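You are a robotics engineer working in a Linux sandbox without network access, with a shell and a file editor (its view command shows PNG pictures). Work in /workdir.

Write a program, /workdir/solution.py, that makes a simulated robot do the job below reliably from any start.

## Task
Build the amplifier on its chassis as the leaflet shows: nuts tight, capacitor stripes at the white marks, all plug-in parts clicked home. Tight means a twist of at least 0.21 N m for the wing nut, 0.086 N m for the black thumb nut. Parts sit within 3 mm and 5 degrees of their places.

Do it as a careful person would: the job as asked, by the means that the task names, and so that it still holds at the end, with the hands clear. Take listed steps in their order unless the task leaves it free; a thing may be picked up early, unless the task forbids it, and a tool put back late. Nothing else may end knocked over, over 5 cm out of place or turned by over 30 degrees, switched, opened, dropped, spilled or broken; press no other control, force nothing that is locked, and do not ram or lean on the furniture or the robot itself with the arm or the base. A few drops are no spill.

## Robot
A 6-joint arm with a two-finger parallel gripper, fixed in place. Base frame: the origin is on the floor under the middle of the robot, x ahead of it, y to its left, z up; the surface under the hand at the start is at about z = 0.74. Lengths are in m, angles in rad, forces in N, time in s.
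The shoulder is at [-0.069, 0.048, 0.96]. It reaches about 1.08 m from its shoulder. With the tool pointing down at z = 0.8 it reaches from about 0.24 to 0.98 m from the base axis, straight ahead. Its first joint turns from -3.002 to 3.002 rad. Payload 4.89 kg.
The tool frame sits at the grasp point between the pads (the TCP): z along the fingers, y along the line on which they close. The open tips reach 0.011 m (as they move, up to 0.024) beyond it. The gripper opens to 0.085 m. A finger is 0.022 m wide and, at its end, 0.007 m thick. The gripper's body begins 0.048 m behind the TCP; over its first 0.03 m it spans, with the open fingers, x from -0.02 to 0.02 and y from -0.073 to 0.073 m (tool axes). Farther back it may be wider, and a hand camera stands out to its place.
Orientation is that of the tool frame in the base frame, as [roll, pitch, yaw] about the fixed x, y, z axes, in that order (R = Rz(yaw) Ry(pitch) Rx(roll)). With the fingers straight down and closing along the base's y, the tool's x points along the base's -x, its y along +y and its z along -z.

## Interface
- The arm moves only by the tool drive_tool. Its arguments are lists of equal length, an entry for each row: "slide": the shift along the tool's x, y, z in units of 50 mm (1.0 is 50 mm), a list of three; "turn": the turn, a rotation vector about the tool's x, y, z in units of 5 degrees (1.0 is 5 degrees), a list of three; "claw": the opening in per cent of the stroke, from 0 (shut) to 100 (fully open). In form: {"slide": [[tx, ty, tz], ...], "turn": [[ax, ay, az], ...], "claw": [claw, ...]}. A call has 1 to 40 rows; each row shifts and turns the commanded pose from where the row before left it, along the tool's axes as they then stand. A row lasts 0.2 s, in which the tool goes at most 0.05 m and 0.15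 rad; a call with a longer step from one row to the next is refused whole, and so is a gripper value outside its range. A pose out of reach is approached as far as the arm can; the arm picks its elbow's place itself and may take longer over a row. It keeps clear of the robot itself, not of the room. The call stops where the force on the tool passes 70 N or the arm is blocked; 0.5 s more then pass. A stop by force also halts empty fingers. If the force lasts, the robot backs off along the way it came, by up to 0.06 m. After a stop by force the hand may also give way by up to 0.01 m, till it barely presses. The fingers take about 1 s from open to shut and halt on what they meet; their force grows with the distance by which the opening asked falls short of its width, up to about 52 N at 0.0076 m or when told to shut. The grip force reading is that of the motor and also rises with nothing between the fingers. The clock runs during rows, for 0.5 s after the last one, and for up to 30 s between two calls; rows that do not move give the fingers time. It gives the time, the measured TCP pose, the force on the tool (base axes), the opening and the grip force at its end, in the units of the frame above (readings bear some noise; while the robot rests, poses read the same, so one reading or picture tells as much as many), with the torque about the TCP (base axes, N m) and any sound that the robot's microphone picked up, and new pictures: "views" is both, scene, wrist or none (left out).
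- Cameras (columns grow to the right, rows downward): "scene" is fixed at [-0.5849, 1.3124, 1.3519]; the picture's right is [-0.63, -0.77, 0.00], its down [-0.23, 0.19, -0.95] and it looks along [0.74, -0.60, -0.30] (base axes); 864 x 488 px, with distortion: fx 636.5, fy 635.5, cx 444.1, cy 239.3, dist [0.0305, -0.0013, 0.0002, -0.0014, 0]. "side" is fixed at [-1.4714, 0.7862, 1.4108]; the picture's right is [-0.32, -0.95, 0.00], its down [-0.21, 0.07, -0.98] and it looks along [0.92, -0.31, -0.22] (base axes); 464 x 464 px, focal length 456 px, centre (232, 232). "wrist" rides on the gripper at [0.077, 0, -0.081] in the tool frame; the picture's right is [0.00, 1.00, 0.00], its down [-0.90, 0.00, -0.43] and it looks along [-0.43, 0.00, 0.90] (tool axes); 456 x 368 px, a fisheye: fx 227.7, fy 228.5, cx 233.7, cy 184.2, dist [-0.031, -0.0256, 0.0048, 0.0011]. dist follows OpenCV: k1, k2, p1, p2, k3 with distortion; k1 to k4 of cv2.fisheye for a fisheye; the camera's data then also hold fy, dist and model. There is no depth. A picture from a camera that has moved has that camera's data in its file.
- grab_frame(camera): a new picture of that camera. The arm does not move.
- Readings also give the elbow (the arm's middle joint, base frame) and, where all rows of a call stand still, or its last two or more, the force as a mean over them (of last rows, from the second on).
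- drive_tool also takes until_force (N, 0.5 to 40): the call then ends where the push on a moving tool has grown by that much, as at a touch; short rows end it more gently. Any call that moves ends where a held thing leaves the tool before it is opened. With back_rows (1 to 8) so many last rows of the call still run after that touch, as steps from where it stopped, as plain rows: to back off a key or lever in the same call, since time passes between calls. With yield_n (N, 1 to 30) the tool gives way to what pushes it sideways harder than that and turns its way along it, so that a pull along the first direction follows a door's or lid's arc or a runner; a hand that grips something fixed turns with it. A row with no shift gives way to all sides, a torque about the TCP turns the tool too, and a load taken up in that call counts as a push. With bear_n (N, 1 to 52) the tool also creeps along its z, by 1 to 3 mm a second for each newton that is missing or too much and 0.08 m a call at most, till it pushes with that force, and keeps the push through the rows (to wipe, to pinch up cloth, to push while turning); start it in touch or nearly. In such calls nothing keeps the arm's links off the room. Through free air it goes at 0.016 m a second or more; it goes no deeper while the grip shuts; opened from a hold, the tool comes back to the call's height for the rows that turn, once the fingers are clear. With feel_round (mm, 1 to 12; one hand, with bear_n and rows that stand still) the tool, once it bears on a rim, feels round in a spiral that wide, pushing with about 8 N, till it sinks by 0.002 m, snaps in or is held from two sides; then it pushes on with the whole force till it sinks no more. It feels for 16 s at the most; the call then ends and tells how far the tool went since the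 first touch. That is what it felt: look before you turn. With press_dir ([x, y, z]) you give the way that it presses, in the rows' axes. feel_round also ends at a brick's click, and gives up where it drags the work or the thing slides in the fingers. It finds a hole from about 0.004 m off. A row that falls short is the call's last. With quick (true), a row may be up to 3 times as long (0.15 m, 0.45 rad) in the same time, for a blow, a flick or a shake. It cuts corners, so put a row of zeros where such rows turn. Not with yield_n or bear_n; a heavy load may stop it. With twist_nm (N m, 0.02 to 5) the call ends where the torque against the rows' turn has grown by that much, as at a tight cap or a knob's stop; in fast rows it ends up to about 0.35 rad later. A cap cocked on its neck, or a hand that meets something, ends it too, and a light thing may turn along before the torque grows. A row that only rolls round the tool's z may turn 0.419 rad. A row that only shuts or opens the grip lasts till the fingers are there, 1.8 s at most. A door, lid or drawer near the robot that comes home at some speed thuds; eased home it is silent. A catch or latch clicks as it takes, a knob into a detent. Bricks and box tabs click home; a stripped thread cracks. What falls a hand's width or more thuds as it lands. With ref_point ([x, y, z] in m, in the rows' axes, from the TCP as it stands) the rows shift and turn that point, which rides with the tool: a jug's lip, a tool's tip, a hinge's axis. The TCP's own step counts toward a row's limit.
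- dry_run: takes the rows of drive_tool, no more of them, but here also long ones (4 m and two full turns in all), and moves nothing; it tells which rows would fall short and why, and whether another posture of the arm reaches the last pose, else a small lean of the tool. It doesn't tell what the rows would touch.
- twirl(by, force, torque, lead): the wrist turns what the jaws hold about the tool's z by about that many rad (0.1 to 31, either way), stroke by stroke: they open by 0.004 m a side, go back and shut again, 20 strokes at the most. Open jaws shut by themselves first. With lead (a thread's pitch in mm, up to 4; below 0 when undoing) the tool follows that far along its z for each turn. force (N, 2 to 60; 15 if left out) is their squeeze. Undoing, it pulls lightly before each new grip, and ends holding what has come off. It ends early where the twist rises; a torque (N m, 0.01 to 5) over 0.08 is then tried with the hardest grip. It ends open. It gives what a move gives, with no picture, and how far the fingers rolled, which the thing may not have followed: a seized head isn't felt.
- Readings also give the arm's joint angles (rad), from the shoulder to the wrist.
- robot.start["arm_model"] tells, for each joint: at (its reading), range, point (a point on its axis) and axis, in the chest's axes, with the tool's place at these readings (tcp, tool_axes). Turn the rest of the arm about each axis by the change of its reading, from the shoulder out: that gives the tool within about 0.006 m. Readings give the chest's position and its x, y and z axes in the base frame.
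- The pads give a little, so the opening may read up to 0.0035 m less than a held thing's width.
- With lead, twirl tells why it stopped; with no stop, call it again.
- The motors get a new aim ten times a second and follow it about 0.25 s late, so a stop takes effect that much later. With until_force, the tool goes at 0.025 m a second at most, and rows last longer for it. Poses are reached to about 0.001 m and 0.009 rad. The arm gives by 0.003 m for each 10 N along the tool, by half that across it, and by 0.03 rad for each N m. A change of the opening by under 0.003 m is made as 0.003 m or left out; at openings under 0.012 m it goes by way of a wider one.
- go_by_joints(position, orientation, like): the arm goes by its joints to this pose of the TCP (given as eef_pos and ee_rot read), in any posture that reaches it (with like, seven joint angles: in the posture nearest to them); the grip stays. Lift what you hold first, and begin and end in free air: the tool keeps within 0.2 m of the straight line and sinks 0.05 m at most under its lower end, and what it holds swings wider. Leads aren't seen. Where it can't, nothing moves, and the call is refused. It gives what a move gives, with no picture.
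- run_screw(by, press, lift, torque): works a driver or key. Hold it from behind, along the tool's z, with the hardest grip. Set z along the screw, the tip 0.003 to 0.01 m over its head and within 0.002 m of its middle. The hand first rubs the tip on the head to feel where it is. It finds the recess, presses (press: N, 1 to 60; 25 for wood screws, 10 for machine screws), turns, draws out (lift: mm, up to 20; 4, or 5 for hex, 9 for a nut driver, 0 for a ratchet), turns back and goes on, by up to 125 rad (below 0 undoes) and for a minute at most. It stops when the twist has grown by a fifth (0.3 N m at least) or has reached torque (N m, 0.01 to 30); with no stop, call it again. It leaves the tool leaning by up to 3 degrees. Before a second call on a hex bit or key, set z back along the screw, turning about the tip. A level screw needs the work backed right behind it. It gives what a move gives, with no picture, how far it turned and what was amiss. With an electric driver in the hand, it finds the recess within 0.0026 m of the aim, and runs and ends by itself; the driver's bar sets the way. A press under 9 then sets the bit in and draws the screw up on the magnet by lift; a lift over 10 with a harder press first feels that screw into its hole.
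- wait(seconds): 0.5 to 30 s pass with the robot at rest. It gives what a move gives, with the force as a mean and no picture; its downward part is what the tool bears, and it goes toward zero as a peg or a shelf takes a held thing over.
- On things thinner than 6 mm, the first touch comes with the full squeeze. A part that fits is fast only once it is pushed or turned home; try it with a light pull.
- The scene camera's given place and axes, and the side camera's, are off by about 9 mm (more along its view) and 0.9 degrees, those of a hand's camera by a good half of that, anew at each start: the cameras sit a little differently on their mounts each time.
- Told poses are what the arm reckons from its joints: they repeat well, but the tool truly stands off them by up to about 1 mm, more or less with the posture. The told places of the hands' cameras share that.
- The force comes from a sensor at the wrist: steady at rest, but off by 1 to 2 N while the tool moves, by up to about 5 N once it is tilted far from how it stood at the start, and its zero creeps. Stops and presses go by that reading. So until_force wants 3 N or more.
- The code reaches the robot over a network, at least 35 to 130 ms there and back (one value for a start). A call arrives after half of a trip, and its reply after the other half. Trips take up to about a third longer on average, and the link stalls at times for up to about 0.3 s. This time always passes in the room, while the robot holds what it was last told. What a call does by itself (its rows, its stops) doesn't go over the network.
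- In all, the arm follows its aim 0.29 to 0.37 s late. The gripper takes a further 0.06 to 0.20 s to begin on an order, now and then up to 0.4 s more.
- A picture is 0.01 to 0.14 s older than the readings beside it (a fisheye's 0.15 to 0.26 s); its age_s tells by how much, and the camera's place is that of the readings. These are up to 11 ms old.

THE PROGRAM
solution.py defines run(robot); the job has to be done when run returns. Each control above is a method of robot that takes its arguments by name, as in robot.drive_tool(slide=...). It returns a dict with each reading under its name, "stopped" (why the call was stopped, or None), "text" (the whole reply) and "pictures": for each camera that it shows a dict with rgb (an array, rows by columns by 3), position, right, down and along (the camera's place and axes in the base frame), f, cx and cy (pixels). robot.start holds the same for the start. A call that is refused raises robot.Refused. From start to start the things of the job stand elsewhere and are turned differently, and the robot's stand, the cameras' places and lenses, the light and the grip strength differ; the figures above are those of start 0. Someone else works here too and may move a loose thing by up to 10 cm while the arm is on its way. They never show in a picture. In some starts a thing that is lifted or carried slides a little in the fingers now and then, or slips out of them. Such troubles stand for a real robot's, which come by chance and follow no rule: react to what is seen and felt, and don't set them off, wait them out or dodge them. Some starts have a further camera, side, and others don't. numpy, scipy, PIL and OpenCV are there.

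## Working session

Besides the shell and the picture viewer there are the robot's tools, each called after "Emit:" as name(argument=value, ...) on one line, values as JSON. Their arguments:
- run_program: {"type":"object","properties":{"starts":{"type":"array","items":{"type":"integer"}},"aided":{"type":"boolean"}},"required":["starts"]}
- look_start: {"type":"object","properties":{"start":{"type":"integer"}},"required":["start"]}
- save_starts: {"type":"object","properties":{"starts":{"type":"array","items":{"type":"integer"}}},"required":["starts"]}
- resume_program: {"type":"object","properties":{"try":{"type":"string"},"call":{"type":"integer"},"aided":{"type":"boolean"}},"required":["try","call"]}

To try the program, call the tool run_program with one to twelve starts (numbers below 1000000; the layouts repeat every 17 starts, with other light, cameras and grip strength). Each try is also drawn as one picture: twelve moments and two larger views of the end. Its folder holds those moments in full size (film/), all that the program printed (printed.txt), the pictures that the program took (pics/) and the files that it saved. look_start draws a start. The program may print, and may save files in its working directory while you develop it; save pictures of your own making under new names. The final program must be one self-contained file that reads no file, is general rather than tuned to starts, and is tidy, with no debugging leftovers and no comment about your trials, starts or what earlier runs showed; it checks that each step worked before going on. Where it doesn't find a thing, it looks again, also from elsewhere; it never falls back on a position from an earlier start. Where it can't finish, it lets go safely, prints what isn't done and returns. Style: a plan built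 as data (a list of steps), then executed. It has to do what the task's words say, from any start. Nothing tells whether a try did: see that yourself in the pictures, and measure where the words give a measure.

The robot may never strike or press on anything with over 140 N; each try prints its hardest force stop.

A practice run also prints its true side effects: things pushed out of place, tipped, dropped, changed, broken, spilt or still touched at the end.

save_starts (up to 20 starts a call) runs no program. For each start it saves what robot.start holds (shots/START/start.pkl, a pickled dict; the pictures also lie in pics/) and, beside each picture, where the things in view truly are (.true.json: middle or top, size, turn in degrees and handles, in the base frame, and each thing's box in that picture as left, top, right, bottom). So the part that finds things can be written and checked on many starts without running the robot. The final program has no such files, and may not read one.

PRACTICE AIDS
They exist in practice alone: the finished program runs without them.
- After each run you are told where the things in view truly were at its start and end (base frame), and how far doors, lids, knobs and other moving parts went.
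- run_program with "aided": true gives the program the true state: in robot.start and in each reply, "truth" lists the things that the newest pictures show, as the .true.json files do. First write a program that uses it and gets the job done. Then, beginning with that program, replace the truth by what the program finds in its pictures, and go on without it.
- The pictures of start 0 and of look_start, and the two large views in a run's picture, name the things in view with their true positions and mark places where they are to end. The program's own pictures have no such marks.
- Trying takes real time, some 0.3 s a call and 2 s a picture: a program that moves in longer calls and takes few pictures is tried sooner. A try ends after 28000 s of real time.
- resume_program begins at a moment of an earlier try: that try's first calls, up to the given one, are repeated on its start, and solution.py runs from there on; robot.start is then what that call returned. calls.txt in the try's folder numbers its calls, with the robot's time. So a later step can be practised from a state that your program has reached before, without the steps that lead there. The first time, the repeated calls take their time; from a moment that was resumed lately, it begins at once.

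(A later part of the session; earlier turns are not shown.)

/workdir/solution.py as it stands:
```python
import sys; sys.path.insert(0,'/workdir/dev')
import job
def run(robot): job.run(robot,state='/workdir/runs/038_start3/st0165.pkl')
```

```bash
cd /workdir; cat src/p75*.py src/p40*.py src/p00*.py
```

```text
# ---------------------------------------------------------------- finding things

# Places of the camera in the chassis's frame: (x, y) for a survey of the bench round it and for a
# closer sweep, and (x, y, height, yaw, lean) for finding how the camera sits on the hand.
SURVEY = [(-0.4, -0.15), (-0.15, -0.17), (0.1, -0.17), (0.35, -0.17), (0.55, -0.15),
          (0.5, 0.08), (0.3, 0.08), (0, 0.02), (-0.35, 0.05)]
SWEEP = [(side * x, y) for side, y in ((1, -0.25), (-1, -0.08), (1, 0.1)) for x in np.linspace(-0.6, 0.6, 8)]
GAUGING = [(0, -0.05, 0.2, 0, 0), (0.1, 0, 0.17, 1.5, 0), (-0.1, 0, 0.17, -1.5, 0),
           (0, -0.16, 0.15, 0, 0.5), (0.024, 0.018, 0.19, 2.2, -0.3), (-0.024, 0.018, 0.19, -2.2, -0.3)]
BIG = [BOARD, PAD, DISC, RING, COVER, CONTROL, CARD, CAPACITOR, CARD_RACK]
SMALL = [RELAY, FUSE, WING_NUT, THUMB_NUT, ORANGE_KNOB, GREY_KNOB]
SIGHT = np.array([-0.35, 0, 0.937])
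ASKEW = (0.01, 0.01, 0.004, 0.15, 0.15, 0.3)


def camera_at(point, yaw, lean=0.0):
    """The pose of the tool that puts its camera at a point."""
    tool = pointing_down((0, 0, 0), yaw, lean)
    return shift(*point - carry(tool, place_of(CAMERA_IN_TOOL))) @ tool


class Scout:
    """Looks for things with the hand camera and enters them in the world."""

    def __init__(self, pilot, counts):
        self.pilot, self.counts = pilot, counts
        self.arm, self.world, self.planner = pilot.arm, pilot.world, pilot.planner
        self.chassis = None

    def take_stock(self):
        self.pilot.go([above(self.arm.aim, max(0, HIGH - self.arm.aim[2, 3]))])
        overview = self.find_chassis()
        views = self.survey(SURVEY, 0.33) + [overview]
        self.map_bench(views)
        self.gauge_lens(overview)
        self.map_bench(views)
        for kinds in [[kind] for kind in BIG] + [SMALL]:
            self.enter(views, kinds)

    def within_reach(self, tool):
        """The tool's pose, drawn towards the robot as far as needed; None if that does not help."""
        inward = np.r_[unit(self.arm.kinematics.base[:2] - tool[:2, 3]), 0]
        for step in np.arange(0, 0.3, 0.015):
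            if self.planner.view_posture(shift(*step * inward) @ tool) is not None:
                return shift(*step * inward) @ tool
        return None

    def find_chassis(self):
        """Looks round from high up, and returns a view from over the chassis."""
        for out, bearing in itertools.product((0.42, 0.62), (35, -15, 80, -60, 120, -105, 160, -150)):
            place = self.arm.kinematics.base + out * turn(bearing * DEG * Z)[:3, 0]
            tool = self.within_reach(camera_at(np.r_[place[:2], HIGH + 0.08], bearing * DEG))
            guess = None if tool is None else chassis_guess(self.pilot.look_from(tool))
            if guess is None:
                continue
            yaw = heading(place_of(guess))
            tool = self.within_reach(camera_at(place_of(guess) + turn(yaw * Z)[:3, :3] @ (-0.08, 0, 0.4), yaw))
            view = self.pilot.look_from(tool)
            guess = chassis_guess(view)
            if guess is not None:
                pose, score = fit_chassis(view, guess)
                if score > 0.1:
                    self.chassis = Thing(CHASSIS, pose, fitted=True)
                    return view
        raise Setback('the chassis is not to be seen')

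    def survey(self, stations, height, yaw=0.0):
        """Views from those of some stations that the arm can get to."""
        frame, views = self.chassis.pose, []
        for x, y in stations:
            tool = self.within_reach(camera_at(carry(frame, (x, y, height)), heading(frame[:3, 1]) + yaw))
            if tool is not None and self.planner.way(self.arm.aim, tool, self.pilot.balls(STROKE)) is not None:
                views.append(self.pilot.look_from(tool))
        return views

    def map_bench(self, views):
        relief = Relief(views, self.chassis.pose)
        leaflet = relief.leaflet()
        self.world.take_relief(relief)
        self.world.things = []
        self.world.add(self.chassis)
        if leaflet is not None:
            self.world.add(Thing(LEAFLET, leaflet))

    def gauge_lens(self, overview):
        views, frame = [overview], self.chassis.pose
        for x, y, height, yaw, lean in GAUGING:
            for more in (0, 0.03, 0.06, 0.09):
                tool = camera_at(carry(frame, (x, y, height + more)), heading(frame[:3, 1]) + yaw, lean)
                if self.planner.view_posture(tool) is not None:
                    views.append(self.pilot.look_from(tool))
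                    break
        self.chassis.pose, = fit_lens(self.arm.lens, [(views, CHASSIS.solids, frame)])

    def enter(self, views, kinds):
        """Enters the likeliest sightings of some kinds, as many of each as are still missing."""
        def free(point, margin=0.002):
            return (self.world.relief.at(self.world.relief.bench, point)
                    and length(point - self.chassis.middle) < 0.7
                    and not any(length((thing.middle - point)[:2]) < 0.008 if thing.doubted
                                else thing.covers(point, margin)
                                for thing in self.world.things if thing.kind is not CARD_RACK))

        around = [(CHASSIS.solids, self.chassis.pose)]
        found = [Thing(kind, pose, likeness=likeness) for kind in kinds for rest in kind.rests
                 for likeness, pose in sightings(views, kind, self.world.level + rest, free, around)]
        for thing in sorted(found, key=lambda thing: -thing.likeness):
            known = sum(other.kind is thing.kind and not other.doubted for other in self.world.things)
            if thing.likeness > 0.25 and known < self.counts.get(thing.kind, 1) and free(thing.middle, 0.004):
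                self.world.things = [other for other in self.world.things
                                     if not (other.doubted and other.covers(thing.middle, 0.01))]
                self.world.add(thing)

    def look_closely(self, thing, lean, yaw=None):
        """A close view of a thing with about this lean, and about along a heading if one is given."""
        point, options = thing.middle, []
        now = self.arm.kinematics.joints(self.arm.aim, -0.1)
        distance = 0.165 + 0.5 * max(0, thing.kind.radius - 0.03)
        for towards, tilt, more in itertools.product(np.arange(24) * 15 * DEG, (0, 0.25, 0.5, 0.75), (0, 0.05)):
            tool = pointing_down((0, 0, 0), towards, tilt)
            eye = point - (distance + more) * tool[:3, :3] @ SIGHT
            tool = camera_at(eye, towards, tilt)
            angles = self.planner.view_posture(tool)
            if angles is not None:
                line = point + np.outer(np.arange(0.02, 0.12, 0.008), unit(eye - point))
                hidden = self.world.room(line, 0.006, [thing]).min() < 0
                astray = 0.1 * abs(angles[5] - now[5]) if yaw is None else abs(wrapped(towards - yaw))
                cost = 2 * abs(tilt - lean) + 10 * more + astray + 0.04 * angles[5] ** 2 + 2 * hidden
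                options.append((cost, tool))
        if not options:
            thing.merit = 0.0
            raise Setback(f'what may be the {thing.kind.name} cannot be looked at')
        return self.pilot.look_from(min(options, key=lambda option: option[0])[1])

    def identify(self, thing, views):
        """Corrects a thing's kind and pose by what views show in its place, and sets its merit."""
        around, found = self.world.scene(thing.middle, [thing]), []
        for kind in SMALL if thing.kind in SMALL else [thing.kind]:
            levels = [self.world.level + rest for rest in kind.rests]
            if self.chassis.covers(thing.middle, 0):
                levels = [thing.kind.lowest(thing.pose)]
            for level, stance in itertools.product(levels, kind.stances):
                likeness, pose = recognise(views, kind, thing.middle, level, 0.008, around, [stance])
                pose, fit = fit_pose(views, kind.solids, pose, around=around)
                found.append((likeness + fit, fit, kind, pose))
        thing.merit, fit, thing.kind, thing.pose = max(found, key=lambda option: option[0])
        if len(views) > 1:
            askew, better = fit_pose(views, thing.kind.solids, thing.pose, ASKEW, around, WIDE_TO_FINE)
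            thing.merit += max(0, better - fit - 0.15)
            if better > fit + 0.3 and length(as_six(inverse(thing.pose) @ askew)[3:]) > 6 * DEG:
                thing.pose = askew

    def examine(self, thing):
        """Looks at a thing from above and aslant, and returns the views."""
        kind, pose, views = thing.kind, thing.pose, [self.look_closely(thing, 0)]
        self.identify(thing, views)
        yaws = [heading(thing.middle - views[0].eye) + math.copysign(1.5, self.arm.reply['joint angles'][-1])]
        if thing.kind is CAPACITOR and abs(thing.pose[2, 2]) < 0.5:
            yaws = [heading(end * thing.pose[:3, 2]) for end in (1, -1)]
        views += [self.look_closely(thing, 0.5, yaw) for yaw in yaws]
        self.identify(thing, views)
        if thing.doubted:
            if thing.merit < 0.6 * thing.kind.sure:
                thing.kind, thing.pose = kind, pose
            if all(paints_at(view, thing.middle) == BENCH for view in views):
                self.world.things.remove(thing)
            self.enter(views, [kind])
        else:
            self.refit_neighbours(thing, views)
        return views

    def refit_neighbours(self, thing, views):
        for other in self.world.things:
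            if (other is not thing and not other.fitted and other.kind is not LEAFLET
                    and other.covers(thing.middle, thing.kind.radius + 0.035)):
                pose, fit = fit_pose(views, other.kind.solids, other.pose, ON_LEVEL,
                                     self.world.scene(other.middle, [other]), WIDE_TO_FINE)
                if fit > 0.15:
                    other.pose = pose

    def candidates(self, kind):
        """What may be a part of this kind: things that are known, then what searches turn up."""
        def known(wanted):
            while things := [thing for thing in self.world.things if not thing.fitted and wanted(thing)]:
                yield max(things, key=lambda thing: thing.likeness)

        def own(thing):
            return thing.kind is kind and not thing.doubted

        def mistakable(thing):
            return kind in SMALL and thing.kind in SMALL and thing.merit is None

        yield from itertools.islice(known(own), 4)
        for stations, height, yaw in ((SURVEY, 0.3, 0.5), (SWEEP, 0.22, 0.0)):
            views = self.survey(stations, height, yaw)
            for _ in range(2):
                self.enter(views, [kind])
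                yield from itertools.islice(known(own), 2)
            yield from known(mistakable)

    def find(self, kind):
        """A loose part of this kind that close views bear out, and those views."""
        for thing in self.candidates(kind):
            views = self.examine(thing)
            if thing.kind is kind and not thing.doubted:
                return thing, views
        nearly = [thing for thing in self.world.things if thing.kind is kind and thing.doubted]
        for thing in sorted(nearly, key=lambda thing: -thing.merit)[:1]:
            views = self.examine(thing)
            if thing.kind is kind and thing.merit > 0.6 * kind.sure:
                return thing, views
        raise Setback(f'no {kind.name} is to be seen')
# ---------------------------------------------------------------- the arm

STRAIGHT_DOWN = np.diag([-1.0, 1.0, -1.0, 1.0])
AIM_STEP = np.array([0.6 * MM] * 3 + [0.006] * 3)


def pointing_down(point, yaw, lean=0.0):
    """The tool at a point, its camera behind it as seen along yaw, its tips leaning forward."""
    return shift(*point) @ turn(yaw * Z) @ STRAIGHT_DOWN @ turn(-lean * Y)


class Kinematics:
    """The six joints, elbow up, with the lengths of the robot's own arm model."""

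    def __init__(self, start):
        model = start['arm_model']
        points, axes = np.array(model['point']), np.array(model['axis'])
        side = axes[1]
        flat = points - np.outer(points @ side, side)
        self.base = points[0] + start['chest position']
        self.upper, self.fore = length(flat[3] - flat[1]), length(flat[4] - flat[3])
        self.elbow_aside, self.aside = (points[[3, 5]] - points[0]) @ side
        self.wrist = (points[6] - points[5]) @ -axes[5]
        self.hand = (np.array(model['tcp']) - points[5]) @ axes[6]
        self.limits = np.array([r for r in model['range'] if r[0] < r[1]])

    def joints(self, pose, spare=0.03):
        """The joint angles for a pose of the tool, or None where it is out of reach."""
        along = pose[:3, 2]
        centre = place_of(pose) - self.hand * along - self.base
        if length(centre[:2]) < self.aside + 0.1:
            return None
        first = heading(centre) - math.asin(self.aside / length(centre[:2]))
        out = np.array([math.cos(first), math.sin(first), 0])
        side = np.cross(Z, out)
        axis = unit(np.cross(along, side))
        root = centre - self.wrist * axis
        far, high = root @ out, root[2]
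        cosine = (far ** 2 + high ** 2 - self.upper ** 2 - self.fore ** 2) / (2 * self.upper * self.fore)
        if abs(cosine) > 0.985:
            return None
        third = math.acos(cosine)
        second = math.atan2(far, high) - math.atan2(self.fore * math.sin(third),
                                                    self.upper + self.fore * cosine)
        angles = np.array([first, second, third, second + third + math.atan2(axis[2], axis @ out),
                           math.acos(np.clip(along @ side, -1, 1)),
                           math.atan2(along @ np.cross(pose[:3, 0], axis), -axis @ pose[:3, 0])])
        inside = (angles > self.limits[:, 0] + spare) & (angles < self.limits[:, 1] - spare)
        return angles if inside.all() else None

    def chain(self, angles):
        """The elbow, the forearm's end, both wrist joints, and the tool's pose."""
        first, second, third, fourth, fifth, sixth = angles
        out = np.array([math.cos(first), math.sin(first), 0])
        side = np.cross(Z, out)
        elbow = (self.base + self.elbow_aside * side
                 + self.upper * (math.sin(second) * out + math.cos(second) * Z))
        end = elbow + self.fore * (math.sin(second + third) * out + math.cos(second + third) * Z)
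        root = end + (self.aside - self.elbow_aside) * side
        pitch = fourth - second - third
        axis = math.cos(pitch) * out + math.sin(pitch) * Z
        centre = root + self.wrist * axis
        along = math.cos(fifth) * side + math.sin(fifth) * np.cross(side, axis)
        across = -math.cos(sixth) * axis - math.sin(sixth) * np.cross(along, axis)
        pose = shift(*(centre + self.hand * along))
        pose[:3, :3] = np.array([across, np.cross(along, across), along]).T
        return np.array([elbow, end, root, centre]), pose

    def raised(self, angles, height):
        """The posture after lifting the tool from the shoulder, if the height is above zero."""
        swing = max(0, height) / length((self.chain(angles)[0][2] - self.base)[:2])
        return angles - swing * np.array([0, 1, 0, 1, 0, 0])

    @staticmethod
    def between(first, last, per_row=1):
        """Postures on the way from one to another, so many for each row that it takes."""
        rows = 1 + int(np.abs((last - first) / [0.045, 0.045, 0.08, 0.12, 0.12, 0.12]).max())
        return np.linspace(first, last, rows * per_row + 1)[1:]


class Arm:
    """Drives the tool through poses in the base frame and keeps the newest readings."""

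    def __init__(self, robot):
        self.robot = robot
        self.kinematics = Kinematics(robot.start)
        self.lens = Lens()
        self.heard = ''
        self.note(robot.start)
        self.aim = self.pose
        self.claw = min(100.0, 100 * self.gap / STROKE)

    def note(self, reply):
        self.reply = reply
        self.pose = shift(*reply['eef_pos'])
        self.pose[:3, :3] = Rotation.from_euler('xyz', reply['ee_rot']).as_matrix()
        self.gap = reply['finger_gap']
        self.force = np.array(reply.get('mean force', reply['ft_force']))
        self.twist = float(np.array(reply['torque']) @ -self.pose[:3, 2])
        self.heard += reply.get('heard') or ''
        self.stopped = reply['stopped']

    def call(self, control, **arguments):
        try:
            self.note(control(**arguments))
        except self.robot.Refused as refusal:
            raise Setback(f'the robot refused a move: {refusal}') from refusal

    def follow(self, poses, pace=0.045, rest=0, loaded=False, **options):
        """Goes through the poses by at most pace per row, then rests for some rows.

        Returns whether it got through. The rows count from the commanded pose, which the tool
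        follows only to a step; unless it is loaded, the readings correct what is known of it.
        """
        rows, last = [], self.aim
        for pose in poses:
            move = as_six(inverse(last) @ pose)
            count = 1 + int(max(length(move[:3]) / pace, length(move[3:]) / (3.1 * pace)))
            stations = [last @ nudge(move * k / count) for k in range(count + 1)]
            rows += [as_six(inverse(a) @ b) for a, b in zip(stations, stations[1:])]
            last = pose
        rows = np.array(rows + [np.zeros(6)] * rest)
        for first in range(0, len(rows), 40):
            some = rows[first:first + 40]
            self.call(self.robot.drive_tool, slide=(some[:, :3] / 0.05).tolist(),
                      turn=(some[:, 3:] / (5 * DEG)).tolist(), claw=[self.claw] * len(some),
                      views='none', **options)
            if self.stopped:
                self.aim = self.pose
                return False
        self.aim = self.pose if 'bear_n' in options or 'yield_n' in options else last
        if rest and not loaded:
            self.aim = self.pose @ nudge(np.clip(as_six(inverse(self.pose) @ self.aim),
                                                 -AIM_STEP, AIM_STEP))
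        return True

    def go_exactly(self, pose):
        """A short way through the air by the joints, which the rows' steps do not blur."""
        angles = Rotation.from_matrix(pose[:3, :3]).as_euler('xyz')
        self.call(self.robot.go_by_joints, position=place_of(pose).tolist(), orientation=angles.tolist(),
                  like=list(self.reply['joint angles']))
        self.aim = self.pose if self.stopped else pose

    def grip(self, gap):
        self.claw = float(np.clip(100 * gap / STROKE, 0, 100))
        self.follow([], rest=1, loaded=True)

    def steady_twist(self):
        twists = []
        for _ in range(5):
            self.follow([], rest=1, loaded=True)
            twists.append(self.twist)
        return float(np.mean(twists))

    def look(self):
        view = View(self.robot.grab_frame(camera='wrist')['pictures']['wrist'], self.lens, self.gap)
        self.lens.note(self.pose, view.told)
        return view
"""Builds the stereo amplifier on its chassis, in the order of its leaflet.

Every part has a small solid model. The models are fitted to the hand camera's pictures to find
the parts, and they serve to plan grips and ways that are free. The job is the list PLAN.
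"""
import itertools
import math
from dataclasses import dataclass, replace

import cv2
import numpy as np
from scipy.spatial.transform import Rotation

MM = 0.001
DEG = math.pi / 180
X, Y, Z = np.eye(3)
BENCH_HEIGHT = 0.74
HIGH = 1.06


class Setback(Exception):
    """Something went otherwise than planned. Another attempt may mend it."""


class Impasse(Exception):
    """Something went wrong that another attempt would only make worse."""


# ---------------------------------------------------------------- poses (4 x 4 matrices)

def shift(x=0.0, y=0.0, z=0.0):
    pose = np.eye(4)
    pose[:3, 3] = x, y, z
    return pose


def turn(vector):
    pose = np.eye(4)
    pose[:3, :3] = Rotation.from_rotvec(vector).as_matrix()
    return pose


def nudge(six):
    """The pose for a shift (three numbers) and a rotation vector (three more)."""
    return shift(*six[:3]) @ turn(six[3:])


def as_six(pose):
    return np.r_[pose[:3, 3], Rotation.from_matrix(pose[:3, :3]).as_rotvec()]


def inverse(pose):
    back = np.eye(4)
    back[:3, :3] = pose[:3, :3].T
    back[:3, 3] = -pose[:3, 3] @ pose[:3, :3]
    return back


def carry(pose, points):
    return np.asarray(points) @ pose[:3, :3].T + pose[:3, 3]


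def place_of(pose):
    return pose[:3, 3]


def turned_about(pose, point, vector):
    return shift(*point) @ turn(vector) @ shift(*-np.asarray(point)) @ pose


def heading(vector):
    return math.atan2(vector[1], vector[0])


def length(vector):
    return float(np.linalg.norm(vector))


def unit(vectors):
    return vectors / np.maximum(np.linalg.norm(vectors, axis=-1, keepdims=True), 1e-12)


def wrapped(angle):
    return (angle + math.pi) % math.tau - math.pi
```

```bash
cd /workdir; cat src/p30*.py src/p05*.py; cat dev/build.py dev/ed.py
```

```text
# ---------------------------------------------------------------- the kit (millimetres)

UPRIGHT, INVERTED = np.eye(4), turn(math.pi * X)
X_UP, X_DOWN = turn(-90 * DEG * Y), turn(90 * DEG * Y)
Y_UP, Y_DOWN = turn(90 * DEG * X), turn(-90 * DEG * X)
SPINS = 24


class Grip:
    """Two opposite faces of a part: the axis through them, their distance and their extent."""

    def __init__(self, axis, width, corner, opposite):
        self.axis, self.width = axis, width * MM
        steps = [np.linspace(a, b, 1 if a == b else 7) for a, b in zip(corner, opposite)]
        self.patch = np.array(list(itertools.product(*steps))) * MM


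@dataclass(eq=False)
class Kind:
    """A part's frame has its origin under its middle and z along the way it is put on.

    colours: the paints to look out for; stances: the ways it can rest; twins: how many turns about
    z leave it the same; two_ended: so does turning it over; cylinder: it can be gripped from all
    round; rests: how high over the bench it may be laid out; sure: the merit that close views of
    it must reach.
    """
    name: str
    colours: str
    solids: list
    grips: list = ()
    stances: tuple = (UPRIGHT,)
    twins: int = 1
    two_ended: bool = False
    cylinder: bool = False
    rests: tuple = (0.0,)
    sure: float = 0.5

    def __post_init__(self):
        self.corners = np.vstack([solid.corners for solid in self.solids])
        self.middle = (self.corners.min(0) + self.corners.max(0)) / 2
        self.radius = np.linalg.norm(self.corners - self.middle, axis=1).max()
        self.skin = np.vstack([solid.edges(np.ones(3), 0.014)[0] for solid in self.solids])

    def middle_at(self, pose):
        return carry(pose, self.middle)

    def lowest(self, pose):
        return carry(pose, self.corners)[:, 2].min()

    def highest(self, pose):
        return carry(pose, self.corners)[:, 2].max()

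    def resting(self, orientation, place, level):
        """The pose with this orientation whose middle is over a place and that rests on a level."""
        pose = shift(*-self.middle_at(orientation)) @ orientation
        return shift(place[0], place[1], level - self.lowest(pose)) @ pose

    def same_as(self, pose):
        """All poses in which the part fills the same place."""
        ends = [pose] + [pose @ turned_about(UPRIGHT, self.middle, math.pi * X)] * self.two_ended
        return [end @ turn(k * math.tau / self.twins * Z) for end in ends for k in range(self.twins)]


DARK, PALE = 'black navy', 'steel grey white fins paper chassis'
STUDS = [(x, y) for x in (-96, 96) for y in (-61, 61)]
BOARD_X, BOLT_X = 47, -118
WING_OUTLINE = np.array([(1.2, 5), (8.7, 5), (15.8, 11), (15.6, 16), (6, 16)])
STRIPE = [(5.5, -2.55), (11.6, -5.05), (12.5, 0), (11.6, 5.05), (5.5, 2.55)]
POTS = (-20, 5, 30)

CHASSIS = Kind('chassis', 'chassis', [
    Solid('chassis', (323, 163), (4, 8.2), sharp=False),
    Solid('chassis', (323.8, 3), (4, 38.7), (0, 80.7)),
    Solid('chassis', (323.8, 3), (4, 17.2), (0, -80.7)),
    *[Solid('chassis', (3, 158.4), (4, 17.2), (x, 0)) for x in (-160.4, 160.4)],
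    *[Solid('brass', 9.3, (8, 20), (BOARD_X + x, y)) for x, y in STUDS],
    *[Solid('steel', 3.5, (20, 27.5), (BOARD_X + x, y)) for x, y in STUDS],
    Solid('steel', 3.2, (8, 53), (BOLT_X, 0)),
    *[Solid(paint, 9.4, (82.2, 93.8), (27.9, 50 + 24 * k), axis=1)
      for k, paint in enumerate(('red', 'black', 'red', 'black'))]])
PAD = Kind('rubber pad', DARK, [Solid('black', 56, (0, 4), bore=6.3)], [Grip(Y, 56, (0, 0, 0), (0, 0, 4))],
           twins=SPINS, two_ended=True, cylinder=True, rests=(0.02, 0.0))
RING = Kind('ring transformer', 'orange red', [
    Solid('orange', 57.5, (2.5, 27.5), bore=10, sharp=False), Solid('black', 22.8, (0, 30.3), bore=7.5)],
    [Grip(Y, 57.5, (0, 0, 8), (0, 0, 22))], twins=SPINS, two_ended=True, cylinder=True)
DISC = Kind('clamp disc', PALE, [Solid('steel', 48, (0, 4), bore=6.2)], [Grip(Y, 48, (0, 0, 0), (0, 0, 4))],
            twins=SPINS, two_ended=True, cylinder=True, rests=(0.02, 0.0))
WING_NUT = Kind('wing nut', PALE, [
    Solid('steel', 12, (0, 9), bore=4), Solid('steel', WING_OUTLINE, (-1.75, 1.75), axis=1),
    Solid('steel', WING_OUTLINE[::-1] * (1, -1), (-1.75, 1.75), axis=1)],
    [Grip(X, 32, (0, 0, 6), (0, 0, 15.5))], (Y_UP, UPRIGHT, INVERTED), twins=2)
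BOARD = Kind('main board', 'green', [
    Solid('green', (210, 140), (0, 2)),
    *[Solid('black', 32, (2, 10), (-15, y), bore=26) for y in (-40, 40)],
    *[Solid('white', (5, 10), (2, 10), (3, y)) for y in (-40, 40)],
    Solid('fins', (20, 12), (2, 26), (-15, 0)),
    Solid('black', (36, 20), (2, 8), (-66, 28), bore=(30, 14)),
    Solid('black', (38, 38), (2, 5), (-66, -30)),
    *[Solid('steel', size, (5, top), (-66 + end * x, fuse + y)) for end in (-1, 1) for fuse in (-41, -19)
      for size, top, x, y in (((6, 2.9), 12.3, 13, -5.2), ((6, 2.9), 12.3, 13, 5.2),
                              ((6, 6.5), 9, 13, 0), ((2.2, 7.2), 11.9, 17.8, 0))],
    *[Solid('white', (10, 48), (2, 10), (x, 30), bore=(3, 41)) for x in (30, 68)],
    *[Solid('white', (15, 29), (2, 7), (x, -34), bore=(9, 23)) for x in (22, 74)]],
    [Grip(Y, 12, (-25, 0, 10), (-5, 0, 26)), Grip(X, 20, (-15, -6, 10), (-15, 6, 26))])
THUMB_NUT = Kind('thumb nut', DARK, [
    Solid('black', 8.8, (0, 8.4), bore=4.3), Solid('black', 15.2, (8.4, 18.6)),
    Solid('black', 13.2, (18.6, 20), bore=4.3)],
    [Grip(Y, 15.6, (0, 0, 8.5), (0, 0, 20))], (X_UP, UPRIGHT, INVERTED),
    twins=SPINS, cylinder=True, sure=0.77)
FUSE = Kind('fuse', PALE, [
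    Solid('white', 5.8, (6.7, 25.3)), Solid('steel', 6.2, (0, 6.7)), Solid('steel', 6.2, (25.3, 32))],
    [Grip(Z, 32, (-2, -2, 16), (2, 2, 16))], (X_UP,),
    twins=SPINS, two_ended=True, cylinder=True, rests=(0.01, 0.0))
RELAY = Kind('relay', 'blue', [Solid('black', (28.8, 12.8), (0, 3.5)), Solid('blue', (28.3, 12), (3.5, 26.3))],
             [Grip(X, 29, (0, -6, 8), (0, 6, 27)), Grip(Y, 13, (-10, 0, 8), (10, 0, 27))],
             (Y_UP, UPRIGHT, X_UP, INVERTED), twins=2)
COVER = Kind('fuse cover', 'yellow gold', [Solid('yellow', (44.8, 44.8), (0, 18.4))],
             [Grip(Y, 45, (-10, 0, 4), (10, 0, 19))], twins=4)
CAPACITOR = Kind('capacitor', f'{DARK} {PALE}', [
    Solid('navy', 23.9, (0, 39)), Solid('navy', 25, (4, 4.01), sharp=False),
    Solid('white', STRIPE, (1.5, 39.8))],
    [Grip(Y, 24.4, (0, 0, 10), (0, 0, 40))], (X_UP, UPRIGHT, INVERTED), cylinder=True)
CARD = Kind('amplifier card', f'red gold {PALE}', [
    Solid('gold', (2, 40.3), (0.1, 8.6)), Solid('red', (2, 50.1), (8.6, 43.6)),
    Solid('fins', (3, 38.2), (15.6, 43.5), (2.5, 0)), Solid('black', (2.6, 16), (20, 36), (-2.3, 0)),
    *[Solid('fins', (6.6, 1.4), (15.6, 43.5), (7.3, 4.6 * k), sharp=abs(k) == 4) for k in range(-4, 5)]],
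    [Grip(Y, 38, (4, 0, 20), (10.5, 0, 40))], (X_UP, X_DOWN))
CONTROL = Kind('control board', 'blue', [
    Solid('blue', (80, 30), (9, 11)), Solid('yellow', (7, 22), (11, 21), (-35, 0)),
    *[Solid('black', (8, 22), (0, 9), (x, 0)) for x in (-26, 26)],
    *[Solid('steel', (13, 13), (11, 18.4), (x, 0)) for x in POTS],
    *[Solid('steel', 6, (18.4, 31), (x, 0)) for x in POTS]],
    [Grip(Y, 13, (-1, 0, 12.5), (11, 0, 18.4))])
GREY_KNOB, ORANGE_KNOB = (
    Kind(f'{paint} knob', colours, [Solid(paint, 15.6, (0, 10.4)), Solid(paint, 14.4, (10.4, 14.9))], [Grip(Y, 16, (0, 0, 2), (0, 0, 12))],
         (UPRIGHT, X_UP), twins=SPINS, cylinder=True)
    for paint, colours in (('grey', f'navy {PALE}'), ('orange', 'orange red')))

CARD_RACK = Kind('card rack', 'wood', [
    Solid('wood', (90, 64), (0, 8)),
    *[Solid('wood', (9.6, 48.5), (8, 16), (x, 0), bore=(3, 42)) for x in (-27.5, 17.5)],
    *[Solid('wood', (6, 24), (8, 24), (x, 0)) for x in (-19.7, 25.3)]])
LEAFLET = Kind('leaflet', 'paper', [Solid('paper', [(0, 0), (190, 0), (146, 265)], (-212, 212), axis=0)])
# ---------------------------------------------------------------- the gripper's shape

STROKE = 0.085
FINGER_LINK = 0.05715
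CAMERA_IN_TOOL = shift(0.0774, 0.0, -0.0814) @ turn(-25.5 * DEG * Y) @ turn(90 * DEG * Z)


def link_angle(gap):
    return math.asin(gap / 2 / FINGER_LINK - 0.096)


def tip_depth(gap):
    """How far the finger tips reach beyond the TCP at this opening."""
    return 0.011 + FINGER_LINK * (math.cos(link_angle(gap)) - math.cos(link_angle(STROKE)))


def finger_solids(gap):
    tip, half = tip_depth(gap) / MM, gap / 2 / MM
    return [Solid('hand', size, span, (0, side * (half + size[1] / 2)))
            for side in (-1, 1)
            for size, span in (((22, 7.5), (tip - 38, tip)), ((16, 13), (tip - 38, tip - 14)),
                               ((28, 32), (tip - 80, tip - 40)))]


def finger_points(gap):
    """Points on both fingers' skin, and the room that each of them wants."""
    tip, half = tip_depth(gap) / MM, gap / 2 / MM
    points = []
    for back, wide, thick, room, count in (
            (0, 11, 7.5, 0.4, 7), (2, 11, 7.5, 0.4, 3), (4, 11, 7.5, 0.4, 3), (6, 11, 8, 0.4, 3),
            (9, 11, 9, 0.6, 5), (14, 11, 13, 0.8, 5), (22, 11, 13, 1, 3), (30, 11, 14, 1, 3),
            (40, 14, 31, 1, 5), (52, 19, 33, 3, 3), (68, 19, 36, 3, 3)):
        points += [(x * wide, side * (half + y * thick), tip - back, room)
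                   for x in np.linspace(-1, 1, count) for side in (-1, 1)
                   for y in ((0, 0.33, 0.67, 1) if back in (0, 40) else (0, 1))]
    return np.array(points) * MM


# Balls (x, y, z, radius) that hold the gripper's body and the camera, with room to spare.
HAND_BALLS = np.array([(0, y, -68, 25) for y in (-45, -22, 0, 22, 45)]
                      + [(0, 0, z, 44) for z in (-105, -135, -165, -195)]
                      + [(84, 0, -92, 25), (58, 0, -106, 20), (-30, 0, -95, 26)]) * MM


def finger_balls(gap):
    """Balls that hold the fingers on their way through the air."""
    tip, half = tip_depth(gap) / MM, gap / 2 / MM
    return np.array([(0, side * (half + out), tip - back, radius) for side in (-1, 1) for back, out, radius
                     in ((4, 4, 16), (22, 7, 18), (48, 16, 27), (72, 18, 29))]) * MM
import glob
parts=[open(f).read().strip('\n') for f in sorted(glob.glob('/workdir/src/p*.py'))]
open('/workdir/solution.py','w').write('\n\n\n'.join(parts)+'\n')
def sub(f,a,b):
    f='/workdir/src/'+[n for n in __import__('os').listdir('/workdir/src') if n.startswith(f)][0] if f[0]=='p' else f
    s=open(f).read(); assert s.count(a)==1,(f,a,s.count(a)); open(f,'w').write(s.replace(a,b))
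def between(f,a,z,b):
    f='/workdir/src/'+[n for n in __import__('os').listdir('/workdir/src') if n.startswith(f)][0] if f[0]=='p' else f
    s=open(f).read(); assert s.count(a)==1,(f,a,s.count(a)); i=s.index(a); j=s.index(z,i) if z else len(s); open(f,'w').write(s[:i]+b+s[j:])
```

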